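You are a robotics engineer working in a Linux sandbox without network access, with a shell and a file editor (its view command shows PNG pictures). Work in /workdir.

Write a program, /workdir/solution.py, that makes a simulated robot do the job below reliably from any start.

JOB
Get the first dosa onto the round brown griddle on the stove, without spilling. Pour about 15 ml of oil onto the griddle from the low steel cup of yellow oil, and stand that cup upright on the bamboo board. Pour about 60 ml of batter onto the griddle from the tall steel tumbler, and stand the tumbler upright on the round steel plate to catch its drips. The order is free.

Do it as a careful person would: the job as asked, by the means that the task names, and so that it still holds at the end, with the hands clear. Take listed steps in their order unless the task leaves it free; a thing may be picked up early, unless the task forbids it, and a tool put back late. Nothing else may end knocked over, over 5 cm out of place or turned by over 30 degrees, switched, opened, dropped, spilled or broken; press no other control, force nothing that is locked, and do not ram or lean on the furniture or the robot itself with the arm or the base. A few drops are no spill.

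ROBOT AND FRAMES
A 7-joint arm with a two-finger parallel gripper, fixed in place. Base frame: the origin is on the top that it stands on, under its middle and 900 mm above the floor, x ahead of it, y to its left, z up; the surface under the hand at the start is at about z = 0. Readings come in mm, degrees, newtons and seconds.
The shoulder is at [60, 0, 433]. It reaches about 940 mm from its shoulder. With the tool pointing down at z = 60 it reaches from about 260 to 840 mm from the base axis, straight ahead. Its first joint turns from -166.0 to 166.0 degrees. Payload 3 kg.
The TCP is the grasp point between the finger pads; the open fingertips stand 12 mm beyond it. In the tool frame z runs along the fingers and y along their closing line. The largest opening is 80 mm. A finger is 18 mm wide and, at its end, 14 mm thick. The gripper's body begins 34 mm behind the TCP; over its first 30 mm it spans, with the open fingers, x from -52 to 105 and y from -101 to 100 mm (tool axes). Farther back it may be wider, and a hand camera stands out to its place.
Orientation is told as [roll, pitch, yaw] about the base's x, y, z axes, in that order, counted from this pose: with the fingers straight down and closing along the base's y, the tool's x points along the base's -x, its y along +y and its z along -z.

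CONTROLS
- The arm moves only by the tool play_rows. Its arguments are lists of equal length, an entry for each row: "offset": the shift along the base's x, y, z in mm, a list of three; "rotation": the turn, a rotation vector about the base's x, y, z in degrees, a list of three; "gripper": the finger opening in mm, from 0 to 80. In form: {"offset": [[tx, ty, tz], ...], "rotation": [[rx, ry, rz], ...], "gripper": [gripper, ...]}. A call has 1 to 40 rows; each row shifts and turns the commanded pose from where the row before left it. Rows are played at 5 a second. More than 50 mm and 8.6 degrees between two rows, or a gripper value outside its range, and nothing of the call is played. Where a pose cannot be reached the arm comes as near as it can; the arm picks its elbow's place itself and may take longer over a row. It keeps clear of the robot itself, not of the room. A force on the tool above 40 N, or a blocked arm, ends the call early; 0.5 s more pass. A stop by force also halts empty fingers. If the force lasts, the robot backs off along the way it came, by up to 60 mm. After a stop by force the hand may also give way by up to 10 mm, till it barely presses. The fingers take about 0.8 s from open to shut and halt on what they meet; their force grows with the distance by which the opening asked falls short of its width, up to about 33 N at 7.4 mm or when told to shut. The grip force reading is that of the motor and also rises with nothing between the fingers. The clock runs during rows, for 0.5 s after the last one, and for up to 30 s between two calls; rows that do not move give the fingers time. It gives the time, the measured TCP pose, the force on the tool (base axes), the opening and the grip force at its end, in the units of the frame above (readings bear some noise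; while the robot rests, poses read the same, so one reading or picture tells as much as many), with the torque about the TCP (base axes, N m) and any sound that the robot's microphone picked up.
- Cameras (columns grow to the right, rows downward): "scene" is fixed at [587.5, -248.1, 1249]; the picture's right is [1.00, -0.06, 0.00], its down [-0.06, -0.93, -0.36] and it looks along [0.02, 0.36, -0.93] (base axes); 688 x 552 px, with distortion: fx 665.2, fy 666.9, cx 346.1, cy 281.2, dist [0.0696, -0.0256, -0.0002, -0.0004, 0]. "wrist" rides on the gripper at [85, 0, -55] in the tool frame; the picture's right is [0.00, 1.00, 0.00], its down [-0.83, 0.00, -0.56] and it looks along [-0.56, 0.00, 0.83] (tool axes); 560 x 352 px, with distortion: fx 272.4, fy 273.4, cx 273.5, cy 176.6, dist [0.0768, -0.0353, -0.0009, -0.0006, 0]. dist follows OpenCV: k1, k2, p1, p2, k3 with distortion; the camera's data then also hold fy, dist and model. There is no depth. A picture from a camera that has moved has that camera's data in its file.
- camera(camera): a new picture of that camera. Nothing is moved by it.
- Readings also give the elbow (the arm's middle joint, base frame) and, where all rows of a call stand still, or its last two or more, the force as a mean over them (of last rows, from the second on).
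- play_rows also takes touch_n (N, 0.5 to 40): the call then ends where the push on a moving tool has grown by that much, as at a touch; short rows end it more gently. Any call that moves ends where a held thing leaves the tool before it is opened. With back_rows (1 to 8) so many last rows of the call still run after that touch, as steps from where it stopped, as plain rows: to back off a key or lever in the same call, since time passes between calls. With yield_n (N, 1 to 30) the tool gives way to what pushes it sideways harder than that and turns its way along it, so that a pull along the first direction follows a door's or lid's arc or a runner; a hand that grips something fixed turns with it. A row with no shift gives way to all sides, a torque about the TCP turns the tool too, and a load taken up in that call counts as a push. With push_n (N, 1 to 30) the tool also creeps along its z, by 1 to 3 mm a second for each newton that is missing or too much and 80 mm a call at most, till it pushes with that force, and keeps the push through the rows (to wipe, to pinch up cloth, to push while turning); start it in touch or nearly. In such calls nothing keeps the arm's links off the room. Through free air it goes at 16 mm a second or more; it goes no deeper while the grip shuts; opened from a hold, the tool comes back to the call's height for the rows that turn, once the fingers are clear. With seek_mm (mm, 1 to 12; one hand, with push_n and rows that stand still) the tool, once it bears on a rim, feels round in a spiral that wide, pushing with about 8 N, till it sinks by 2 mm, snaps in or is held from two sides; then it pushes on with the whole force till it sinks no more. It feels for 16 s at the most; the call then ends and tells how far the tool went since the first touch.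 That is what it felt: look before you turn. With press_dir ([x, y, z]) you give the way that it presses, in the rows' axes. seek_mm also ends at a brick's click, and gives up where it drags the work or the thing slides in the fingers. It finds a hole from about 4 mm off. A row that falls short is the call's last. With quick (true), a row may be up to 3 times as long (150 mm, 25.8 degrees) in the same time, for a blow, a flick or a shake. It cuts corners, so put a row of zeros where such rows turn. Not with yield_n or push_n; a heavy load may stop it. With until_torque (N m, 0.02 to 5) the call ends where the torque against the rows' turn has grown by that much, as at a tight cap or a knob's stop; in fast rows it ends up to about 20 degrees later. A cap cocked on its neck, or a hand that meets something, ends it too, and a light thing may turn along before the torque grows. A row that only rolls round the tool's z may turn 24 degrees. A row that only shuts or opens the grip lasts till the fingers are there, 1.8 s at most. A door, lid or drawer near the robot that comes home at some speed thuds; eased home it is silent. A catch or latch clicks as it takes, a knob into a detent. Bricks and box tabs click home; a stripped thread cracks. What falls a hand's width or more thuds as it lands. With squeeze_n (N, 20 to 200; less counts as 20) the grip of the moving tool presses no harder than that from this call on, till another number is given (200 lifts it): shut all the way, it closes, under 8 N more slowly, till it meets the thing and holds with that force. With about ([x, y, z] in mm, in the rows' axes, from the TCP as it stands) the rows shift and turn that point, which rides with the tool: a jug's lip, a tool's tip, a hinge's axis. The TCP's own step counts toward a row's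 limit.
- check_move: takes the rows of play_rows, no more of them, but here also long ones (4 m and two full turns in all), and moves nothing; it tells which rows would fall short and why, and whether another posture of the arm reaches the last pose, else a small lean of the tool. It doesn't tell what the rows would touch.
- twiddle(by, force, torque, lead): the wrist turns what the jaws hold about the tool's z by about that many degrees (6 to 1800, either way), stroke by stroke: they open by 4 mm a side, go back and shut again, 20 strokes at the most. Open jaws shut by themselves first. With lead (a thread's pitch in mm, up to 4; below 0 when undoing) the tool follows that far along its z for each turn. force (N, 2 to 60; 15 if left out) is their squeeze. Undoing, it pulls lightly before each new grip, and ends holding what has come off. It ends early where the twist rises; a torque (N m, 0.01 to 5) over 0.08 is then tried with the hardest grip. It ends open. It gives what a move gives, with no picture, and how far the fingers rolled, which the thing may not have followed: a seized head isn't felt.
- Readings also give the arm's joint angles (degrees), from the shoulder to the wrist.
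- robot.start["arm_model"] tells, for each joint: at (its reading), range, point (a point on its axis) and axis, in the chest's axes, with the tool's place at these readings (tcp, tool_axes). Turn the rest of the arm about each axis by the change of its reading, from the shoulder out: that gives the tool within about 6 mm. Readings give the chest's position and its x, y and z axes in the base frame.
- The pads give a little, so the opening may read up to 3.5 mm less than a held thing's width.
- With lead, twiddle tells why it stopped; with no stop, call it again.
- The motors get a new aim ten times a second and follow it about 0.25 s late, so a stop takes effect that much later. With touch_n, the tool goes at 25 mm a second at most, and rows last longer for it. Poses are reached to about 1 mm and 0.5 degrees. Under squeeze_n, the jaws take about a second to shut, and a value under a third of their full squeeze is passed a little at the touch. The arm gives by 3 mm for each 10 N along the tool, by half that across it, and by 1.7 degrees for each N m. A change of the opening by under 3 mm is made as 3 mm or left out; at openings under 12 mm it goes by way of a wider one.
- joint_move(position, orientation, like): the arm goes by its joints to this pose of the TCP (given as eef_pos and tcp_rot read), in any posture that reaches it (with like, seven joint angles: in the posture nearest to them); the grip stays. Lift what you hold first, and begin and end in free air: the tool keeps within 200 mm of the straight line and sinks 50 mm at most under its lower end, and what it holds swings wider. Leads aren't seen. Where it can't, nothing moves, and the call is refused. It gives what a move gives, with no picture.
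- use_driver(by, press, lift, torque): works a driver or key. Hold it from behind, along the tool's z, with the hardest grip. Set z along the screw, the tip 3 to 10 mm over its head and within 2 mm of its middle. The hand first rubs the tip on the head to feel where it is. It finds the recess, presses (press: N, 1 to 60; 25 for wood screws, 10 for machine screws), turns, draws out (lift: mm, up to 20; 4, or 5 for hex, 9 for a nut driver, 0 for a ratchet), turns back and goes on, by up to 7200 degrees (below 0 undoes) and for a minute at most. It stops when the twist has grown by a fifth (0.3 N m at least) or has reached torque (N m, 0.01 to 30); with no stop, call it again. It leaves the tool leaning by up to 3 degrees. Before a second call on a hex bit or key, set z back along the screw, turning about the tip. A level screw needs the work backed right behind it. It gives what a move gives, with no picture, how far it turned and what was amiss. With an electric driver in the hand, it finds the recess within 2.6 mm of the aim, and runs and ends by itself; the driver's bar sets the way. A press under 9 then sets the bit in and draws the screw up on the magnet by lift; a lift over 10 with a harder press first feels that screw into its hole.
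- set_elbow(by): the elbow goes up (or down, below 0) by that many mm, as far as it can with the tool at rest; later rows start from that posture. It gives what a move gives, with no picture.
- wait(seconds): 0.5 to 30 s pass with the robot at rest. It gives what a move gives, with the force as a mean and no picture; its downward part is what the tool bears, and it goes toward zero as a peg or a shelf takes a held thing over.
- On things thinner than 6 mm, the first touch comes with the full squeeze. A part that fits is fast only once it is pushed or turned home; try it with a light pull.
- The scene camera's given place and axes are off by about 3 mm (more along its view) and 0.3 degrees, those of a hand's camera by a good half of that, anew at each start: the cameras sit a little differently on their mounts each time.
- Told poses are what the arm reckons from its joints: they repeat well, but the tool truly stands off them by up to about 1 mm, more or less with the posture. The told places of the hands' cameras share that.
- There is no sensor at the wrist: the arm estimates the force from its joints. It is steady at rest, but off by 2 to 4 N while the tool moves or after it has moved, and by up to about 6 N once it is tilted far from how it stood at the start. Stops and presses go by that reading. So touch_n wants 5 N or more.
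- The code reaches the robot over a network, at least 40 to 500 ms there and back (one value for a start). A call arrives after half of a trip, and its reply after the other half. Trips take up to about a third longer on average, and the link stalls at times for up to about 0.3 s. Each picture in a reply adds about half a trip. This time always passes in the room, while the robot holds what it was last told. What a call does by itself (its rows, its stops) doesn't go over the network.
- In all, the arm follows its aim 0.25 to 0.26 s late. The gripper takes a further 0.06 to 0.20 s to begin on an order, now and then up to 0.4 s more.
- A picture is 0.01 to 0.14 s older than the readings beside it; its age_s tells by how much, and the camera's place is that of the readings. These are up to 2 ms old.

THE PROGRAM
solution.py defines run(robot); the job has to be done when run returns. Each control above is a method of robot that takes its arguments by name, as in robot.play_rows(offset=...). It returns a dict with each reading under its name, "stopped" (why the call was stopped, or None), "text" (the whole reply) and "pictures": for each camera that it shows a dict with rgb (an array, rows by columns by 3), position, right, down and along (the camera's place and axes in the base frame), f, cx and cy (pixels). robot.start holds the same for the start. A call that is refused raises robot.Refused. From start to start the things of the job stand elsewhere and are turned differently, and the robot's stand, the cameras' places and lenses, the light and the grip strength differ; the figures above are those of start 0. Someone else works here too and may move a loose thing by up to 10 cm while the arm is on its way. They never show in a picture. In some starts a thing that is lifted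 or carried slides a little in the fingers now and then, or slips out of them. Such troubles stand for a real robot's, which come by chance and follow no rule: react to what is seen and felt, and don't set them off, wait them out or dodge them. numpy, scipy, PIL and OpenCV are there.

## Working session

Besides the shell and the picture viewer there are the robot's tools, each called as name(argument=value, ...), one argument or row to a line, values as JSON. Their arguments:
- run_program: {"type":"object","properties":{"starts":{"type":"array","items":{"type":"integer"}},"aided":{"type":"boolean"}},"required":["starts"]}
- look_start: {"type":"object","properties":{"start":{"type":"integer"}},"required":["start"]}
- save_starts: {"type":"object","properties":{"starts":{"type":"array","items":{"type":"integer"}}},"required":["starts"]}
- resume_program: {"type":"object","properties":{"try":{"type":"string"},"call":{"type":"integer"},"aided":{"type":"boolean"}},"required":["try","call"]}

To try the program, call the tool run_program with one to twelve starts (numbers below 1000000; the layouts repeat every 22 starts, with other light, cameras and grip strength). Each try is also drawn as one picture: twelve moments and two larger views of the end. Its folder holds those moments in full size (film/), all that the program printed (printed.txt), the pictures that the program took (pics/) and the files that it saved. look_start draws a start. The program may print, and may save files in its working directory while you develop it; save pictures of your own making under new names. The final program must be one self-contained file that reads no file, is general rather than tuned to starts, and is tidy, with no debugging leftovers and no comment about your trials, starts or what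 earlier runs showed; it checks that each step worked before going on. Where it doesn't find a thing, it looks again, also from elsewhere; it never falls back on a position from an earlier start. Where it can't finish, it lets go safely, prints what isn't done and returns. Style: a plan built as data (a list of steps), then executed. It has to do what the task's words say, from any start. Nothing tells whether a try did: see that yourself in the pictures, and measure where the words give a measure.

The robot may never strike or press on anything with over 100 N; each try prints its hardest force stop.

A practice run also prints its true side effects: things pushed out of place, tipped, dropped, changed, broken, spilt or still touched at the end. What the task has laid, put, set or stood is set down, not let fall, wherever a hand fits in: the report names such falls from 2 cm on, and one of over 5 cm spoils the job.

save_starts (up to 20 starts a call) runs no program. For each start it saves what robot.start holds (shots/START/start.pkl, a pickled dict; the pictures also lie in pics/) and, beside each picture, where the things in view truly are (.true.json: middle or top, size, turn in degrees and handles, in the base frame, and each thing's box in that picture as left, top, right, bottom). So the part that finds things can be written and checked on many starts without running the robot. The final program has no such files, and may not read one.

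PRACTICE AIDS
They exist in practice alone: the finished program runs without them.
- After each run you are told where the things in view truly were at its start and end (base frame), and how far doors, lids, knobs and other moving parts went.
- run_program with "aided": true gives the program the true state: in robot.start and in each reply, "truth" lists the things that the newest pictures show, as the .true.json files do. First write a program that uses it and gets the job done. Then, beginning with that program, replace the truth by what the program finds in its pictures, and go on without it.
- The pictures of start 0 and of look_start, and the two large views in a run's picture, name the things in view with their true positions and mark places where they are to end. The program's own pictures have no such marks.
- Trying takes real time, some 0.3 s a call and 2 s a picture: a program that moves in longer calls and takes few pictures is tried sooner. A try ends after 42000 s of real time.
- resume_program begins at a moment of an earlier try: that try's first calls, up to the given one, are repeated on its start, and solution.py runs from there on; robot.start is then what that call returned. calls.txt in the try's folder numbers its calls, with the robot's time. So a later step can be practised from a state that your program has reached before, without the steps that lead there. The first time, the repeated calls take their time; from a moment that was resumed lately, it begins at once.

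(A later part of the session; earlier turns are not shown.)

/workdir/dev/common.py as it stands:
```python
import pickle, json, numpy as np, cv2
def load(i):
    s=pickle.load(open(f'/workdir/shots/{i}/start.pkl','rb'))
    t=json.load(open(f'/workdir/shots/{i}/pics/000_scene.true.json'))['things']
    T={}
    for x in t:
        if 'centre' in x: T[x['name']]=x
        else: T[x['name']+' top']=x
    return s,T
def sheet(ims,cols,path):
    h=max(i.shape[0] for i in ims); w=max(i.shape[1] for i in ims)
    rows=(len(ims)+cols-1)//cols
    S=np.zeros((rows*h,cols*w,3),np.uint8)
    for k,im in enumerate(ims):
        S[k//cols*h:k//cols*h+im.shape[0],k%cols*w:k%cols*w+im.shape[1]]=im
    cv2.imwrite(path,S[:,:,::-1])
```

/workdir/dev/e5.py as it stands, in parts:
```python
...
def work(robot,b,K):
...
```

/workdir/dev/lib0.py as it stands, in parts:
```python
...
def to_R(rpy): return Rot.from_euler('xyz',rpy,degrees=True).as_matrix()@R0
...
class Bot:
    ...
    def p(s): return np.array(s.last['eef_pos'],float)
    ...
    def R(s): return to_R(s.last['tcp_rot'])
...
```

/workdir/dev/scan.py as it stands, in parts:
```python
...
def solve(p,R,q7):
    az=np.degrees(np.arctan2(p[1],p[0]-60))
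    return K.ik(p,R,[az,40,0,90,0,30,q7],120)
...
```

```bash
cd /workdir/dev; cat > p1_head.py <<'E'
"""Pours batter and oil onto the griddle and stands each vessel in its place.

Both vessels are pinched by their wall.  The liquid in a vessel is measured from
the line that it makes on the inner wall, and the vessel is tipped to the angle
at which it keeps all but the wanted amount.  Units: mm, degrees, ml, newtons.
"""
from dataclasses import dataclass, field, replace

import cv2
import numpy as np
from scipy import ndimage, optimize, signal
from scipy.spatial.transform import Rotation

UP = np.array([0.0, 0.0, 1.0])


class Trouble(Exception):
    """A step did not work."""


# ---------------------------------------------------------------- geometry

def turn(vector):
    """The matrix of a rotation vector in degrees."""
    return Rotation.from_rotvec(np.radians(vector)).as_matrix()


def turn_vector(matrix):
    return np.degrees(Rotation.from_matrix(matrix).as_rotvec())


def unit(vector):
    return vector / np.linalg.norm(vector, axis=-1, keepdims=True)


def bearing(degrees):
    """The level unit vector(s) at that angle from the base's x."""
    angle = np.radians(degrees)
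    return np.stack([np.cos(angle), np.sin(angle), np.zeros_like(angle)], -1)


def azimuth(point):
    return float(np.degrees(np.arctan2(point[1], point[0])))


def at_height(point, z):
    return np.array([point[0], point[1], z], float)


def apart(a, b):
    """The level distance between two points."""
    return float(np.hypot(a[0] - b[0], a[1] - b[1]))


def ramp(value, zero, one):
    """0 at `zero`, 1 at `one` and beyond."""
    return np.clip((value - zero) / (one - zero), 0.0, 1.0)


E
cat > p2_view.py <<'E'
# ---------------------------------------------------------------- pictures

class View:
    """A picture with its camera.  `hidden` masks what the robot itself covers."""

    def __init__(self, picture):
        self.rgb = np.asarray(picture["rgb"], np.float32)
        self.eye = np.array(picture["position"], float)
        self.axes = np.array([picture["right"], picture["down"], picture["along"]], float)
        self.focal = np.array([picture["f"], picture.get("fy", picture["f"])], float)
        self.middle = np.array([picture["cx"], picture["cy"]], float)
        self.dist = np.array(picture.get("dist", np.zeros(5)), float)
        self.hidden = np.zeros(self.rgb.shape[:2], np.uint8)

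    def project(self, points):
        local = (np.asarray(points, float) - self.eye) @ self.axes.T
        depth = np.maximum(local[..., 2], 1e-3)
        x, y = local[..., 0] / depth, local[..., 1] / depth
        r2 = np.minimum(x * x + y * y, 1.8)
        k1, k2, p1, p2, k3 = self.dist
        gain = 1 + r2 * (k1 + r2 * (k2 + r2 * k3))
        u = x * gain + 2 * p1 * np.clip(x * y, -2, 2) + p2 * (r2 + 2 * np.minimum(x * x, 2))
        v = y * gain + 2 * p2 * np.clip(x * y, -2, 2) + p1 * (r2 + 2 * np.minimum(y * y, 2))
        return np.clip(np.stack([u, v], -1) * self.focal + self.middle, -5000, 5000)

    def sample(self, pixels, image=None):
        """Values at a two-dimensional array of pixels, and which of them are in plain sight."""
        u, v = (np.ascontiguousarray(pixels[..., i], np.float32) for i in (0, 1))
        values = cv2.remap(self.rgb if image is None else image, u, v, cv2.INTER_LINEAR,
                           borderMode=cv2.BORDER_REPLICATE)
        hidden = cv2.remap(self.hidden, u, v, cv2.INTER_NEAREST,
                           borderMode=cv2.BORDER_CONSTANT, borderValue=1)
        return values, hidden == 0

    def hide(self, points, margin=3):
        """Masks the convex body with these corners."""
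        hull = cv2.convexHull(np.round(self.project(points)).astype(np.int32))
        cv2.fillConvexPoly(self.hidden, hull, 1)
        cv2.polylines(self.hidden, [hull], True, 1, 2 * margin)

    def roughness(self):
        """Local speckle: high on granite, low on steel, wood and tiles."""
        grey = self.rgb.mean(2)
        smooth = cv2.GaussianBlur(grey, (0, 0), 2)
        return (np.abs(grey - smooth) / (smooth + 5)).astype(np.float32)

    def granite(self):
        """The mean colour and the roughness of the counter top, which stand in for white."""
        rough = cv2.medianBlur(np.clip(self.roughness() * 500, 0, 255).astype(np.uint8), 11)
        counter = rough >= 0.7 * np.percentile(rough, 90)
        return self.rgb[counter].mean(0), max(float(np.median(rough[counter])) / 500, 1e-3)


class TopView:
    """A picture redrawn as seen from above, true to scale on the level of `centre`."""

    def __init__(self, view, granite, centre, half, step):
        white, speckle = granite
        ticks = np.arange(-half, half + step / 2, step)
        x, y = np.meshgrid(centre[0] + ticks, centre[1] + ticks)
        self.points = np.stack([x, y, np.full_like(x, centre[2])], -1)
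        self.step = step
        pixels = view.project(self.points)
        span = np.linalg.norm(view.eye - centre) / view.focal[0] / step
        rgb, self.seen = view.sample(pixels, cv2.GaussianBlur(view.rgb, (0, 0), max(0.5, 0.5 / span)))
        self.log = np.log(rgb / white + 0.02)
        soft = cv2.GaussianBlur(self.log, (0, 0), max(1.0, 0.8 * span))
        self.light = np.exp(soft.mean(2))
        self.red, self.yellow = soft[..., 0] - soft[..., 1], soft[..., 1] - soft[..., 2]
        rough = view.sample(pixels, cv2.GaussianBlur(view.roughness(), (0, 0), 2))[0]
        self.smooth = ramp(rough / speckle, 0.9, 0.45)

    def _ring(self, inner, outer):
        ticks = np.arange(-int(outer / self.step) - 1, int(outer / self.step) + 2) * self.step
        offset = ticks[None, :] + 1j * ticks[:, None]
        depth = np.minimum(np.abs(offset) - inner if inner else np.inf, outer - np.abs(offset))
        weight = np.clip(depth / self.step + 0.5, 0, 1)
        return weight / weight.sum(), np.angle(offset)

    def _average(self, values, weight, kernel):
        share = signal.fftconvolve(self.seen.astype(np.float32), weight, "same")
        return signal.fftconvolve(values * self.seen, kernel, "same").real / np.maximum(share, 0.55)

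    def mean(self, values, inner, outer):
        """The mean of `values` over a ring round each point."""
        weight, _ = self._ring(inner, outer)
        return self._average(values, weight, weight)

    def roundness(self, radius, band=2.5):
        """How well edges follow a circle round each point: 0 for clutter, 1 at best."""
        gx = cv2.Sobel(self.log, cv2.CV_32F, 1, 0) / 8
        gy = cv2.Sobel(self.log, cv2.CV_32F, 0, 1) / 8
        edges = ((gx + 1j * gy) ** 2).sum(2) / ((gx * gx + gy * gy).sum(2) + 0.003)
        weight, angle = self._ring(radius - band, radius + band)
        return self._average(edges, weight, weight * np.exp(-2j * angle))

    def peaks(self, score, count=3, spacing=50):
        """The best places, as (score, point), best first."""
        score, found = score.copy(), []
        for _ in range(count):
            best = np.unravel_index(np.argmax(score), score.shape)
            found.append((float(score[best]), self.points[best].copy()))
            score[np.linalg.norm(self.points - self.points[best], axis=2) < spacing] = -1
        return found


def griddle_score(top):
    brown = ramp(top.red, 0.04, 0.11) * ramp(top.red, 0.6, 0.45) * ramp(top.yellow - top.red, 0.06, -0.02)
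    return (top.mean(brown, 0, 136) - top.mean(brown, 146, 166)) * 0.5 + top.roundness(140)


def plate_score(top):
    steel = top.smooth * ramp(top.red, -0.01, -0.05) * ramp(np.abs(top.yellow + 0.04), 0.14, 0.08)
    return top.mean(steel, 0, 98) * (top.roundness(120, 4) + top.roundness(102, 4))


def tumbler_score(top):
    grey = ramp(top.red, 0.02, -0.03) * ramp(top.red, -0.25, -0.18) * ramp(np.abs(top.yellow), 0.2, 0.12)
    dark = ramp(top.light, 1.0, 0.7)
    fill = top.mean(grey * dark, 0, 33)
    return fill * (top.roundness(36) + 0.5 * (top.mean(dark, 26, 34) - top.mean(dark, 39, 47)))


def oil_cup_score(top):
    oil = ramp(top.yellow, 0.2, 0.35) * ramp(np.abs(top.red), 0.14, 0.07)
    return top.mean(oil, 0, 26) - 2 * top.mean(oil, 42, 60)


def board_wood(top):
    """Where the bamboo board lies bare."""
    wood = (ramp(top.yellow, 0.04, 0.09) * ramp(top.yellow, 0.45, 0.35) * ramp(top.red, -0.05, -0.01)
            * ramp(top.yellow - top.red, -0.03, 0.02) * ramp(top.light, 0.6, 0.8) * top.smooth)
    return top.mean(wood, 0, 9) > 0.5


E
cat > t1.py <<'E'
from common import *
import os,sys,time
exec(open('p1_head.py').read()+open('p2_view.py').read())
ids=sorted(int(d) for d in os.listdir('../shots'))
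res={}
for i in ids:
    s,T=load(i); v=View(s['pictures']['scene']); g=v.granite()
    pl=(T.get('steel plate top') or {}).get('top') or T['steel plate']['centre']
    gr=[802.6,-328.8] if i%22==17 else [800,335]
    for n,f,z,c in(('gri',griddle_score,140,gr),('plate',plate_score,20,pl),('tum',tumbler_score,98,T['steel tumbler']['centre']),('oil',oil_cup_score,25,T['oil cup']['centre'])):
        t=time.time(); top=TopView(v,g,np.array([450,0,z]),750,3); sc=f(top); r=np.hypot(top.points[...,0],top.points[...,1]); sc[(r<220)|(r>1020)]=-1
        pk=top.peaks(sc,4)
        good=[(p[0],apart(p[1],c)) for p in pk if apart(p[1],c)<25]; bad=[p for p in pk if apart(p[1],c)>=25]
        res.setdefault(n,[]).append((i,good[0][0] if good else 0,good[0][1] if good else -1,bad[0][0],*bad[0][1][:2]))
print(time.time()-t)
np.set_printoptions(precision=2,suppress=True,linewidth=200)
for n,r in res.items():
    r=np.array(r); print(n,'true',np.percentile(r[:,1],[0,10,50,100]),'err',r[:,2].max(),'false',np.percentile(r[:,3],[50,90,100]))
    print(r[np.argsort(r[:,1]-r[:,3])[:5]])
E
python3 t1.py
```

```text
0.0816493034362793
gri true [1.11 1.16 1.25 1.37] err 13.038404810405298 false [0.48 0.53 0.56]
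[[   2.      1.17    5.39    0.56  753.    303.  ]
 [  61.      1.11    1.84    0.49  753.   -330.  ]
 [  10.      1.16    5.39    0.53  753.    300.  ]
 [  53.      1.15    6.4     0.52  753.    306.  ]
 [  40.      1.16    4.12    0.51  762.    300.  ]]
plate true [0.4  0.91 1.15 1.6 ] err 17.804493814764857 false [0.46 0.52 0.68]
[[  16.      0.54    9.22    0.61 -288.    -84.  ]
 [  10.      0.4     5.39    0.42  696.    741.  ]
 [  33.      0.66    4.47    0.48  681.    732.  ]
 [  41.      0.68    4.12    0.47  681.    741.  ]
 [  37.      0.9    11.18    0.56 -174.    741.  ]]
tum true [0.56 0.93 1.13 1.37] err 11.661903789690601 false [0.68 0.86 0.96]
[[  12.      0.56   10.63    0.67 -216.    378.  ]
 [   3.      0.73    3.61    0.7   303.     30.  ]
 [   9.      0.94    5.      0.87  183.   -216.  ]
 [   8.      0.93    3.61    0.84  -75.    381.  ]
 [  26.      0.81    5.1     0.7   -99.    639.  ]]
oil true [0.9  0.96 0.99 1.  ] err 14.142135623730951 false [0.02 0.03 0.04]
[[ 57.     0.9    7.     0.04 372.   204.  ]
 [ 48.     0.91   3.61   0.02 369.   207.  ]
 [ 52.     0.95  11.05   0.04 360.   123.  ]
 [ 20.     0.94  12.21   0.02 369.   210.  ]
 [ 21.     0.94   2.24   0.02 588.   540.  ]]
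```

```bash
cd /workdir/dev; cat > r1.py <<'E'
from common import *
exec(open('p1_head.py').read()+open('p2_view.py').read())
from lib0 import to_R
def fingers(gap):
    out=[]
    for s in(-1,1):
        h=gap/2
        out.append([(x,s*(h+y),z) for x in(-9.5,9.5) for y in(0,14) for z in(-5,13)])
        out.append([(x,s*(h+y),z) for x in(-10,10) for y,z in((7,-4),(14,-4),(11,-20),(26,-20))])
        out.append([(x,s*(h+y),z) for x in(-11,11) for y in(10,26) for z in(-20,-34)])
    return np.array(out,float)
def mkview(l):
    v=View(l['pic']); p=np.array(l['read']['eef_pos']); R=to_R(l['read']['tcp_rot'])
    for f in fingers(l['read']['finger_gap']): v.hide(p+f@R.T,4)
    return v
def circle(c,ax,r,ang):
    a=unit(np.cross(ax,[0,1.,0]) if abs(ax[1])<.9 else np.cross(ax,[1.,0,0])); b=np.cross(ax,a)
    return c+r*(np.cos(ang)[:,None]*a+np.sin(ang)[:,None]*b)
def fit_rim(v,c,ax,rings,free=3,sigmas=(5,3,2,1.3,.9,.9),dbg=False):
    """rings: (radius, drop, outer?)"""
    ang=np.linspace(0,2*np.pi,240,endpoint=False); s=np.arange(-16,16.1,.5)
    img=cv2.GaussianBlur(np.log(v.rgb+20),(0,0),.7)
    e1=unit(np.cross(ax,[0,1.,0]) if abs(ax[1])<.9 else np.cross(ax,[1.,0,0])); e2=np.cross(ax,e1)
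    x=np.zeros(5)
    def pts(x):
        a=unit(ax+np.radians(x[3])*e1+np.radians(x[4])*e2); u=unit(e1-a*(a@e1)); w=np.cross(a,u)
        ring=np.cos(ang)[:,None]*u+np.sin(ang)[:,None]*w
        return np.concatenate([v.project(c+x[:3]-a*d+r*ring) for r,d in rings]),a
    for sg in sigmas:
      for it in range(3):
        P,a=pts(x); Q=P.reshape(len(rings),-1,2); t=(np.roll(Q,-1,1)-np.roll(Q,1,1)); n=unit(np.stack([t[...,1],-t[...,0]],-1)); n*=np.sign(((Q-Q.mean(1,keepdims=True))*n).sum(2).mean()); n=n.reshape(-1,2)
        val,seen=v.sample(P[:,None]+s[None,:,None]*n[:,None],img)
        g=np.linalg.norm(np.gradient(val,axis=1),axis=2)*2
        # clutter inside of the edge
        k=np.zeros(25); k[2:9]=1/7
        inner=ndimage.correlate1d(g,k,axis=1,mode='nearest')
        resp=g*g/(g*g+(2*inner)**2+.03**2)*np.minimum(g,.15)
        ok=seen[:,np.abs(s)<=sg+2].all(1)
        w=resp**2*np.exp(-.5*(s/sg)**2)
        tot=w.sum(1)+1e-9; off=(w*s).sum(1)/tot; wt=ok*tot/(tot+np.median(tot[ok]))
        J=np.stack([((pts(x+np.eye(5)[i]*.1)[0]-P)*n).sum(1)*10 for i in range(free)],1)
        reg=np.diag([.05,.05,.05,.05,.05][:free])
        x[:free]+=1.3*np.linalg.solve((J*wt[:,None]).T@J+reg,(J*wt[:,None]).T@off-reg@x[:free])
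    q=resp[ok][:,np.abs(s)<=.6].mean()/(resp[ok][:,np.abs(s)<=8].mean()+1e-9)
    if dbg: return c+x[:3],a,q,val,resp*seen
    return c+x[:3],a,q
def unwrap(v,c,ax,H,prof,hs,n=360):
    ang=np.linspace(0,2*np.pi,n,endpoint=False); ring=circle(np.zeros(3),ax,1,ang)
    base=c-ax*H; tilt=ring[:,2]
    z=hs[:,None]-prof(hs)[:,None]*tilt[None]/ax[2]
    P=base+z[...,None]*ax+prof(z)[...,None]*ring[None]
    val,seen=v.sample(v.project(P))
    d=v.eye-P; f=((c-P)@ax)/(d@ax); X=P+d*f[...,None]-c
    seen&=np.linalg.norm(X,axis=2)<prof(np.array(H))-.5
    return val,seen
if __name__=='__main__':
    np.set_printoptions(precision=2,suppress=True,linewidth=200)
    ims=[]
    OIL=dict(H=45,rings=[(39.8,0)],prof=lambda z:32.5+z*.045); TUM=dict(H=98,rings=[(36.2,0)],prof=lambda z:27.6+z*.076)
    for run,idx,name in(('003_start0',[6,7,8,2],'oil cup'),('007_start0',[25,27,44,45],'oil cup'),('003_start0',[1,2],'steel tumbler'),('008_start4',[5,7,25,31],'steel tumbler')):
        L=pickle.load(open(f'../runs/{run}/log.pkl','rb')); V=OIL if name[0]=='o' else TUM
        for i in idx:
            l=L[i]; t=[x for x in l['truth'] if x['name']==name][0]; c=np.array(t['centre'])+UP*V['H']/2; v=mkview(l)
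            c1,a,q,val,resp=fit_rim(v,c+[2,-2,1],UP,V['rings'],5,dbg=True); c2,_,q2=fit_rim(v,c+[-2,2,-1],UP,V['rings'],3)
            print(run,i,l['tag'],c1-c,np.degrees(a[:2]),round(q,1),'|',c2-c,round(q2,1),t['tilt'])
            hs=np.arange(V['H']*.75,0,-.25 if name[0]=='o' else -.5)
            u,seen=unwrap(v,c1,a,V['H'],V['prof'],hs,600); u=(np.clip(u/255*(1.3 if name[0]=='o' else 2.5),0,1)**.7*255); u[~seen]*=[.3,.3,.6]
            ims.append(np.vstack([u,cv2.resize((np.exp(val)-20).transpose(1,0,2).clip(0,255),(600,65))]).astype(np.uint8))
    sheet(ims,3,'../viz/a.png')
E
python3 r1.py
```

```text
003_start0 6 oil 56 -40 40 [-3.67  0.87 -2.26] [-27.5    7.64] 2.2 | [-2.88  0.1  -5.89] 1.7 0
003_start0 7 oil 56 -20 30 [ 0.92 -6.77 -1.5 ] [ -1.5  -18.42] 2.4 | [-1.97  0.99 -7.96] 1.5 0
003_start0 8 oil 45 -60 30 [-0.11 -2.21 -0.47] [-5.88 -7.87] 3.4 | [-2.84  0.68 -5.59] 1.6 0
003_start0 2 tum 56 -20 30 [  3.08  -9.69 -17.11] [-6.15  1.67] 2.8 | [ -1.91  -5.18 -12.36] 1.8 0
007_start0 25 at [ 2.05 -0.34 -2.65] [-7.46  2.93] 2.5 | [ 2.41  2.35 -8.08] 2.1 0
007_start0 27 oil cup 0 [ 1.79  0.79 -4.84] [-5.17 -7.51] 2.9 | [-4.97  0.8  -5.53] 1.8 1
007_start0 44 oil cup back [ 1.28  0.01 -5.28] [-6.24 -4.74] 2.6 | [-5.88 -0.41 -4.96] 2.0 1
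007_start0 45 left [  2.     8.87 -24.52] [1.95 3.49] 2.8 | [  1.95   9.04 -26.48] 2.6 0
003_start0 1 tum 56 -40 40 [-2.19 -1.01 -2.51] [-14.23  -1.72] 1.9 | [ 0.41 -0.71 -3.75] 1.6 0
003_start0 2 tum 56 -20 30 [ 0.65 -1.69 -2.97] [-4.2  -4.47] 2.7 | [ 1.41 -0.88 -3.78] 2.4 0
008_start4 5 left [-0.41 -2.43  1.51] [ 0.77 -0.5 ] 2.9 | [-0.49 -2.5   1.65] 2.9 0
008_start4 7 up [ 2.64  2.35 -7.23] [-4.61 -1.44] 3.0 | [-1.75 -3.07  0.25] 3.1 1
008_start4 25 up [-1.76 -1.89  0.58] [-0.77 -0.02] 3.7 | [-2.28 -2.04  1.57] 3.7 0
008_start4 31 up [ 0.42 -0.88 -5.6 ] [-14.61   7.69] 1.6 | [-4.4 -3.3  3. ] 2.1 4
```

View /workdir/viz/a.png

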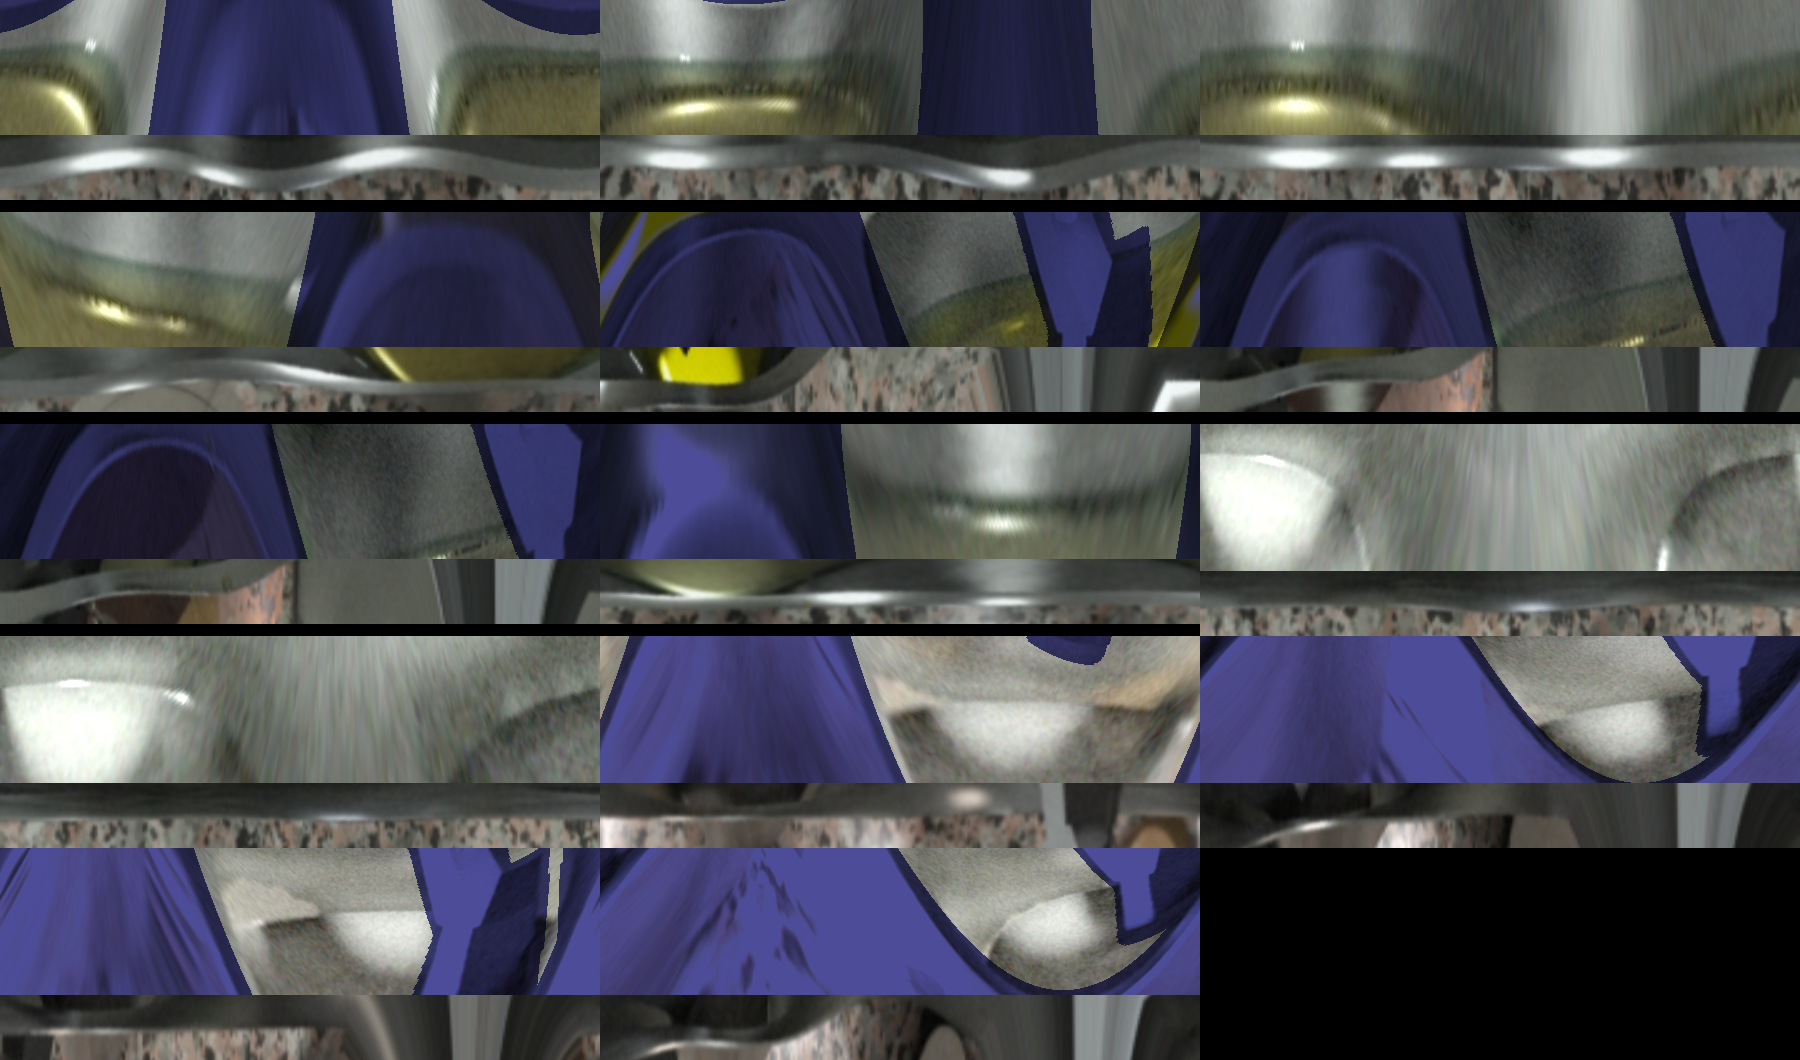

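```bash
cd /workdir/dev; cat > p3_vessel.py <<'E'
# ---------------------------------------------------------------- vessels

@dataclass(frozen=True)
class Vessel:
    """The shape of a round vessel and the way to take it."""
    name: str
    height: float
    edges: tuple        # circles that show at the mouth: (radius, depth under the rim)
    bore: tuple         # inside profile from the floor up: (height, radius)
    wall: float         # radius at which the wall is pinched
    depth: float        # how far under the rim the pinch is
    dips: tuple         # steepness of the fingers, the preferred one first
    lean: float         # outward lean of the fingers that matches the wall

    @property
    def radius(self):
        return self.edges[0][0]

    def inner(self, z):
        return np.interp(z, *zip(*self.bore))


@dataclass(frozen=True)
class Rim:
    """Where a vessel is: the middle of its mouth and its axis."""
    centre: np.ndarray
    axis: np.ndarray = field(default_factory=UP.copy)

    def moved(self, rotation, pivot, shift):
        return Rim(pivot + shift + rotation @ (self.centre - pivot), rotation @ self.axis)

    def spokes(self, count):
        """Unit vectors round the axis."""
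        first = unit(np.cross(self.axis, np.eye(3)[np.argmin(np.abs(self.axis))]))
        angle = np.linspace(0, 2 * np.pi, count, endpoint=False)[:, None]
        return np.cos(angle) * first + np.sin(angle) * np.cross(self.axis, first)

    @property
    def tilt(self):
        return float(np.degrees(np.arccos(np.clip(self.axis[2], -1, 1))))


def fit_rim(view, vessel, guess, pivot, freedoms):
    """Fits the mouth of a vessel to the edges in a picture.

    Each row of `freedoms` is a shift and a turn about `pivot` by which `guess` may
    well be off.  Returns the rim and the share of its outline that lies on edges.
    """
    count, pitch = 240, 0.5
    across = np.arange(-30, 30.1, pitch)
    middle = len(across) // 2
    spokes = guess.spokes(count)
    model = np.concatenate([guess.centre - guess.axis * depth + spokes * radius
                            for radius, depth in vessel.edges]) - pivot
    log = cv2.GaussianBlur(np.log(view.rgb + 25), (0, 0), 0.8)
    slopes = [cv2.Sobel(log, cv2.CV_32F, dx, 1 - dx) / 8 for dx in (1, 0)]
    rays = np.arange(len(model))
    random = np.random.default_rng(0)

    def outline(x):
        motion = x @ freedoms
        return view.project(pivot + motion[:3] + model @ turn(motion[3:]).T)

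    def probe(x):
        """Edge strength across the outline, and how the outline moves with x."""
        pixels = outline(x)
        loops = pixels.reshape(-1, count, 2)
        tangent = unit(np.roll(loops, -1, 1) - np.roll(loops, 1, 1) + 1e-9).reshape(-1, 2)
        normal = tangent[:, ::-1] * [1, -1]
        strip = pixels[:, None] + across[None, :, None] * normal[:, None]
        (gx, seen), (gy, _) = (view.sample(strip, slope) for slope in slopes)
        on, off = (((gx * d[:, :1, None] + gy * d[:, 1:, None]) ** 2).sum(2) for d in (normal, tangent))
        moves = np.stack([((outline(x + 0.01 * e) - pixels) * normal).sum(1) * 100
                          for e in np.eye(len(x))], 1)
        return np.sqrt(on) * seen, (on - off) / (on + off + 0.03 ** 2) * seen, seen, moves

    x = np.zeros(len(freedoms))
    for width in (1.0, 0.4):
        _, aligned, _, moves = probe(x)
        mean, spread = np.zeros(len(x)), np.eye(len(x)) * width ** 2
        for blur in (5, 4, 3, 2, 1.5, 1) if width == 1 else (2, 1.5, 1, 1):
            tries = random.multivariate_normal(mean, spread, 2500)
            index = np.clip(np.round(tries @ moves[::2].T / pitch) + middle, 0, 2 * middle).astype(int)
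            score = ndimage.gaussian_filter1d(aligned, blur, axis=1)[rays[::2], index].mean(1)
            best = tries[np.argsort(0.004 * ((x + tries) ** 2).sum(1) - score)[:50]]
            mean, spread = best.mean(0), 2 * np.cov(best.T) + 1e-5 * np.eye(len(x))
        x = x + mean
    for width in (1.5, 1.2, 1.0, 1.0, 1.0, 1.0):
        strength, aligned, seen, moves = probe(x)
        weight = (strength * np.maximum(aligned, 0)) ** 3 * np.exp(-0.5 * (across / width) ** 2)
        offset = weight @ across / (weight.sum(1) + 1e-12)
        trust = np.maximum(aligned[:, middle], 0) ** 2 / (1 + (offset / 0.4) ** 2)
        normal = (moves * trust[:, None]).T
        x = x + np.linalg.solve(normal @ moves + 2 * np.eye(len(x)), normal @ offset - 2 * x)
    motion, visible = x @ freedoms, seen[:, middle]
    quality = aligned[visible, middle].sum() / max(visible.sum(), 0.4 * len(rays))
    return guess.moved(turn(motion[3:]), pivot, motion[:3]), float(quality)


def standing_freedoms(level, height):
    return np.diag([level, level, height, 0.0, 0.0, 0.0])[:3]


def held_freedoms(axes, scale=1.0):
    """A pinched vessel slides along the pads and turns about them."""
    shifts = axes.T * np.array([1.5, 0.8, 1.5])[:, None]
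    return scale * np.block([[shifts, np.zeros((3, 3))], [np.zeros((3, 3)), 2.0 * np.eye(3)]])


def unroll_wall(view, vessel, rim, levels, count=240):
    """The inner wall where liquid of each of these levels would meet it."""
    spokes = rim.spokes(count)
    z = levels[:, None] - vessel.inner(levels)[:, None] * spokes[:, 2] / rim.axis[2]
    points = rim.centre + (z - vessel.height)[..., None] * rim.axis + vessel.inner(z)[..., None] * spokes
    rgb, seen = view.sample(view.project(points))
    sight = view.eye - points
    radius, depth = vessel.edges[-1]
    mouth = rim.centre - rim.axis * depth
    crossing = points + sight * (((mouth - points) @ rim.axis) / (sight @ rim.axis))[..., None]
    facing = -(unit(sight) * spokes).sum(2)
    return rgb, seen & (np.linalg.norm(crossing - mouth, axis=2) < radius - 1) & (facing > 0.12)


TUMBLER = Vessel("steel tumbler", 98.0, edges=((36.0, 0.0),), bore=((2.0, 27.7), (98.0, 35.0)),
                 wall=33.5, depth=17.0, dips=(66, 75), lean=4.0)
OIL_CUP = Vessel("oil cup", 45.0, edges=((39.8, 0.0), (35.0, 2.0)), bore=((1.5, 32.5), (43.0, 35.0)),
                 wall=35.0, depth=12.0, dips=(75, 83), lean=6.0)


E
cat > r2.py <<'E'
from r1 import mkview,to_R
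from common import *
import time
exec(open('p1_head.py').read()+open('p2_view.py').read()+open('p3_vessel.py').read())
def strip(v,V,rim,n=600):
    rs=np.arange(V.radius-8,V.radius+4,.2); P=rim.centre+rs[:,None,None]*rim.spokes(n)[None]
    im,_=v.sample(v.project(P)); im=(np.clip(im/255*1.5,0,1)**.7*255); im[40,::8]=[255,0,0]; return im
if __name__=='__main__':
    np.set_printoptions(precision=2,suppress=True,linewidth=200)
    ims=[]
    for run,idx,V in(('003_start0',[6,7,8,2],OIL_CUP),('007_start0',[25,26,27,44,45],OIL_CUP),('003_start0',[1,2],TUMBLER),('008_start4',[5,7,25,31],TUMBLER)):
        L=pickle.load(open(f'../runs/{run}/log.pkl','rb'))
        for i in idx:
            l=L[i]; t=[x for x in l['truth'] if x['name']==V.name][0]; c=np.array(t['centre'])+UP*V.height/2; v=mkview(l)
            p=np.array(l['read']['eef_pos']); R=to_R(l['read']['tcp_rot']); held=l['read']['finger_gap']<12
            F=held_freedoms(R) if held else standing_freedoms(4,2); t0=time.time()
            r1,q=fit_rim(v,V,Rim(c+[1,-1,1]),p,F); t0=time.time()-t0; r2,q2=fit_rim(v,V,Rim(c+[-1,1,-1]),p,F)
            print(run,i,l['tag'],r1.centre-c,np.degrees(r1.axis[:2]),round(q,2),'|',r2.centre-r1.centre,np.degrees(r2.axis[:2]),t['tilt'],round(t0,2))
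            hs=np.arange(V.height*.75,0,-.25 if V is OIL_CUP else -.5)
            u,seen=unroll_wall(v,V,r1,hs,600); u=(np.clip(u/255*(1.3 if V is OIL_CUP else 2),0,1)**.7*255); u[~seen]*=[.3,.3,.6]
            ims.append(np.vstack([u,strip(v,V,r1)]).astype(np.uint8))
    sheet(ims,3,'../viz/a.png')
E
python3 r2.py
```

```text
003_start0 6 oil 56 -40 40 [ 1.26 -0.6   0.12] [0. 0.] 0.88 | [ 0.    0.02 -0.07] [0. 0.] 0 0.15
003_start0 7 oil 56 -20 30 [ 2.06 -0.68 -0.17] [0. 0.] 0.77 | [ 0.    0.01 -0.04] [0. 0.] 0 0.1
003_start0 8 oil 45 -60 30 [ 1.36 -0.58 -0.22] [0. 0.] 0.89 | [ 0.    0.02 -0.05] [0. 0.] 0 0.1
003_start0 2 tum 56 -20 30 [-0.24  5.05  1.79] [0. 0.] 0.73 | [ 0.   -0.03 -0.05] [0. 0.] 0 0.1
007_start0 25 at [-2.17 -2.67 -3.63] [0. 0.] 0.91 | [ 0.    0.   -0.01] [0. 0.] 0 0.15
007_start0 26 up [-1.22 -2.87 -4.29] [ 1.38 -0.08] 0.92 | [-0.03 -0.   -0.02] [ 1.29 -0.07] 1 0.12
007_start0 27 oil cup 0 [-1.03 -2.46 -3.78] [1.39 0.64] 0.88 | [-0.02  0.01 -0.04] [1.3  0.64] 1 0.11
007_start0 44 oil cup back [-1.29 -2.87 -3.69] [1.05 1.  ] 0.84 | [-0.01  0.02 -0.04] [0.98 0.98] 1 0.1
007_start0 45 left [-1.01  0.33 -1.19] [0. 0.] 0.74 | [ 0.07  0.19 -0.36] [0. 0.] 0 0.09
003_start0 1 tum 56 -40 40 [ 0.96 -0.45 -1.35] [0. 0.] 0.8 | [-0.77 -0.61 -2.18] [0. 0.] 0 0.05
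003_start0 2 tum 56 -20 30 [ 1.61 -0.84 -2.51] [0. 0.] 0.8 | [-0.08 -0.07 -0.23] [0. 0.] 0 0.05
008_start4 5 left [-0.55 -3.17  2.75] [0. 0.] 0.77 | [ 0.01  0.04 -0.11] [0. 0.] 0 0.08
008_start4 7 up [-0.71 -2.36 -1.24] [-1.02 -0.77] 0.87 | [-0.17 -0.16  0.16] [-1.06 -0.64] 1 0.06
008_start4 25 up [-0.97 -2.08 -0.35] [-1.34 -0.47] 0.87 | [-0.65 -0.11  0.82] [-1.14 -0.11] 0 0.08
008_start4 31 up [-1.47 -1.18 -0.97] [-1.01 -3.49] 0.63 | [0.07 0.11 0.02] [-1.1  -2.57] 4 0.05
```

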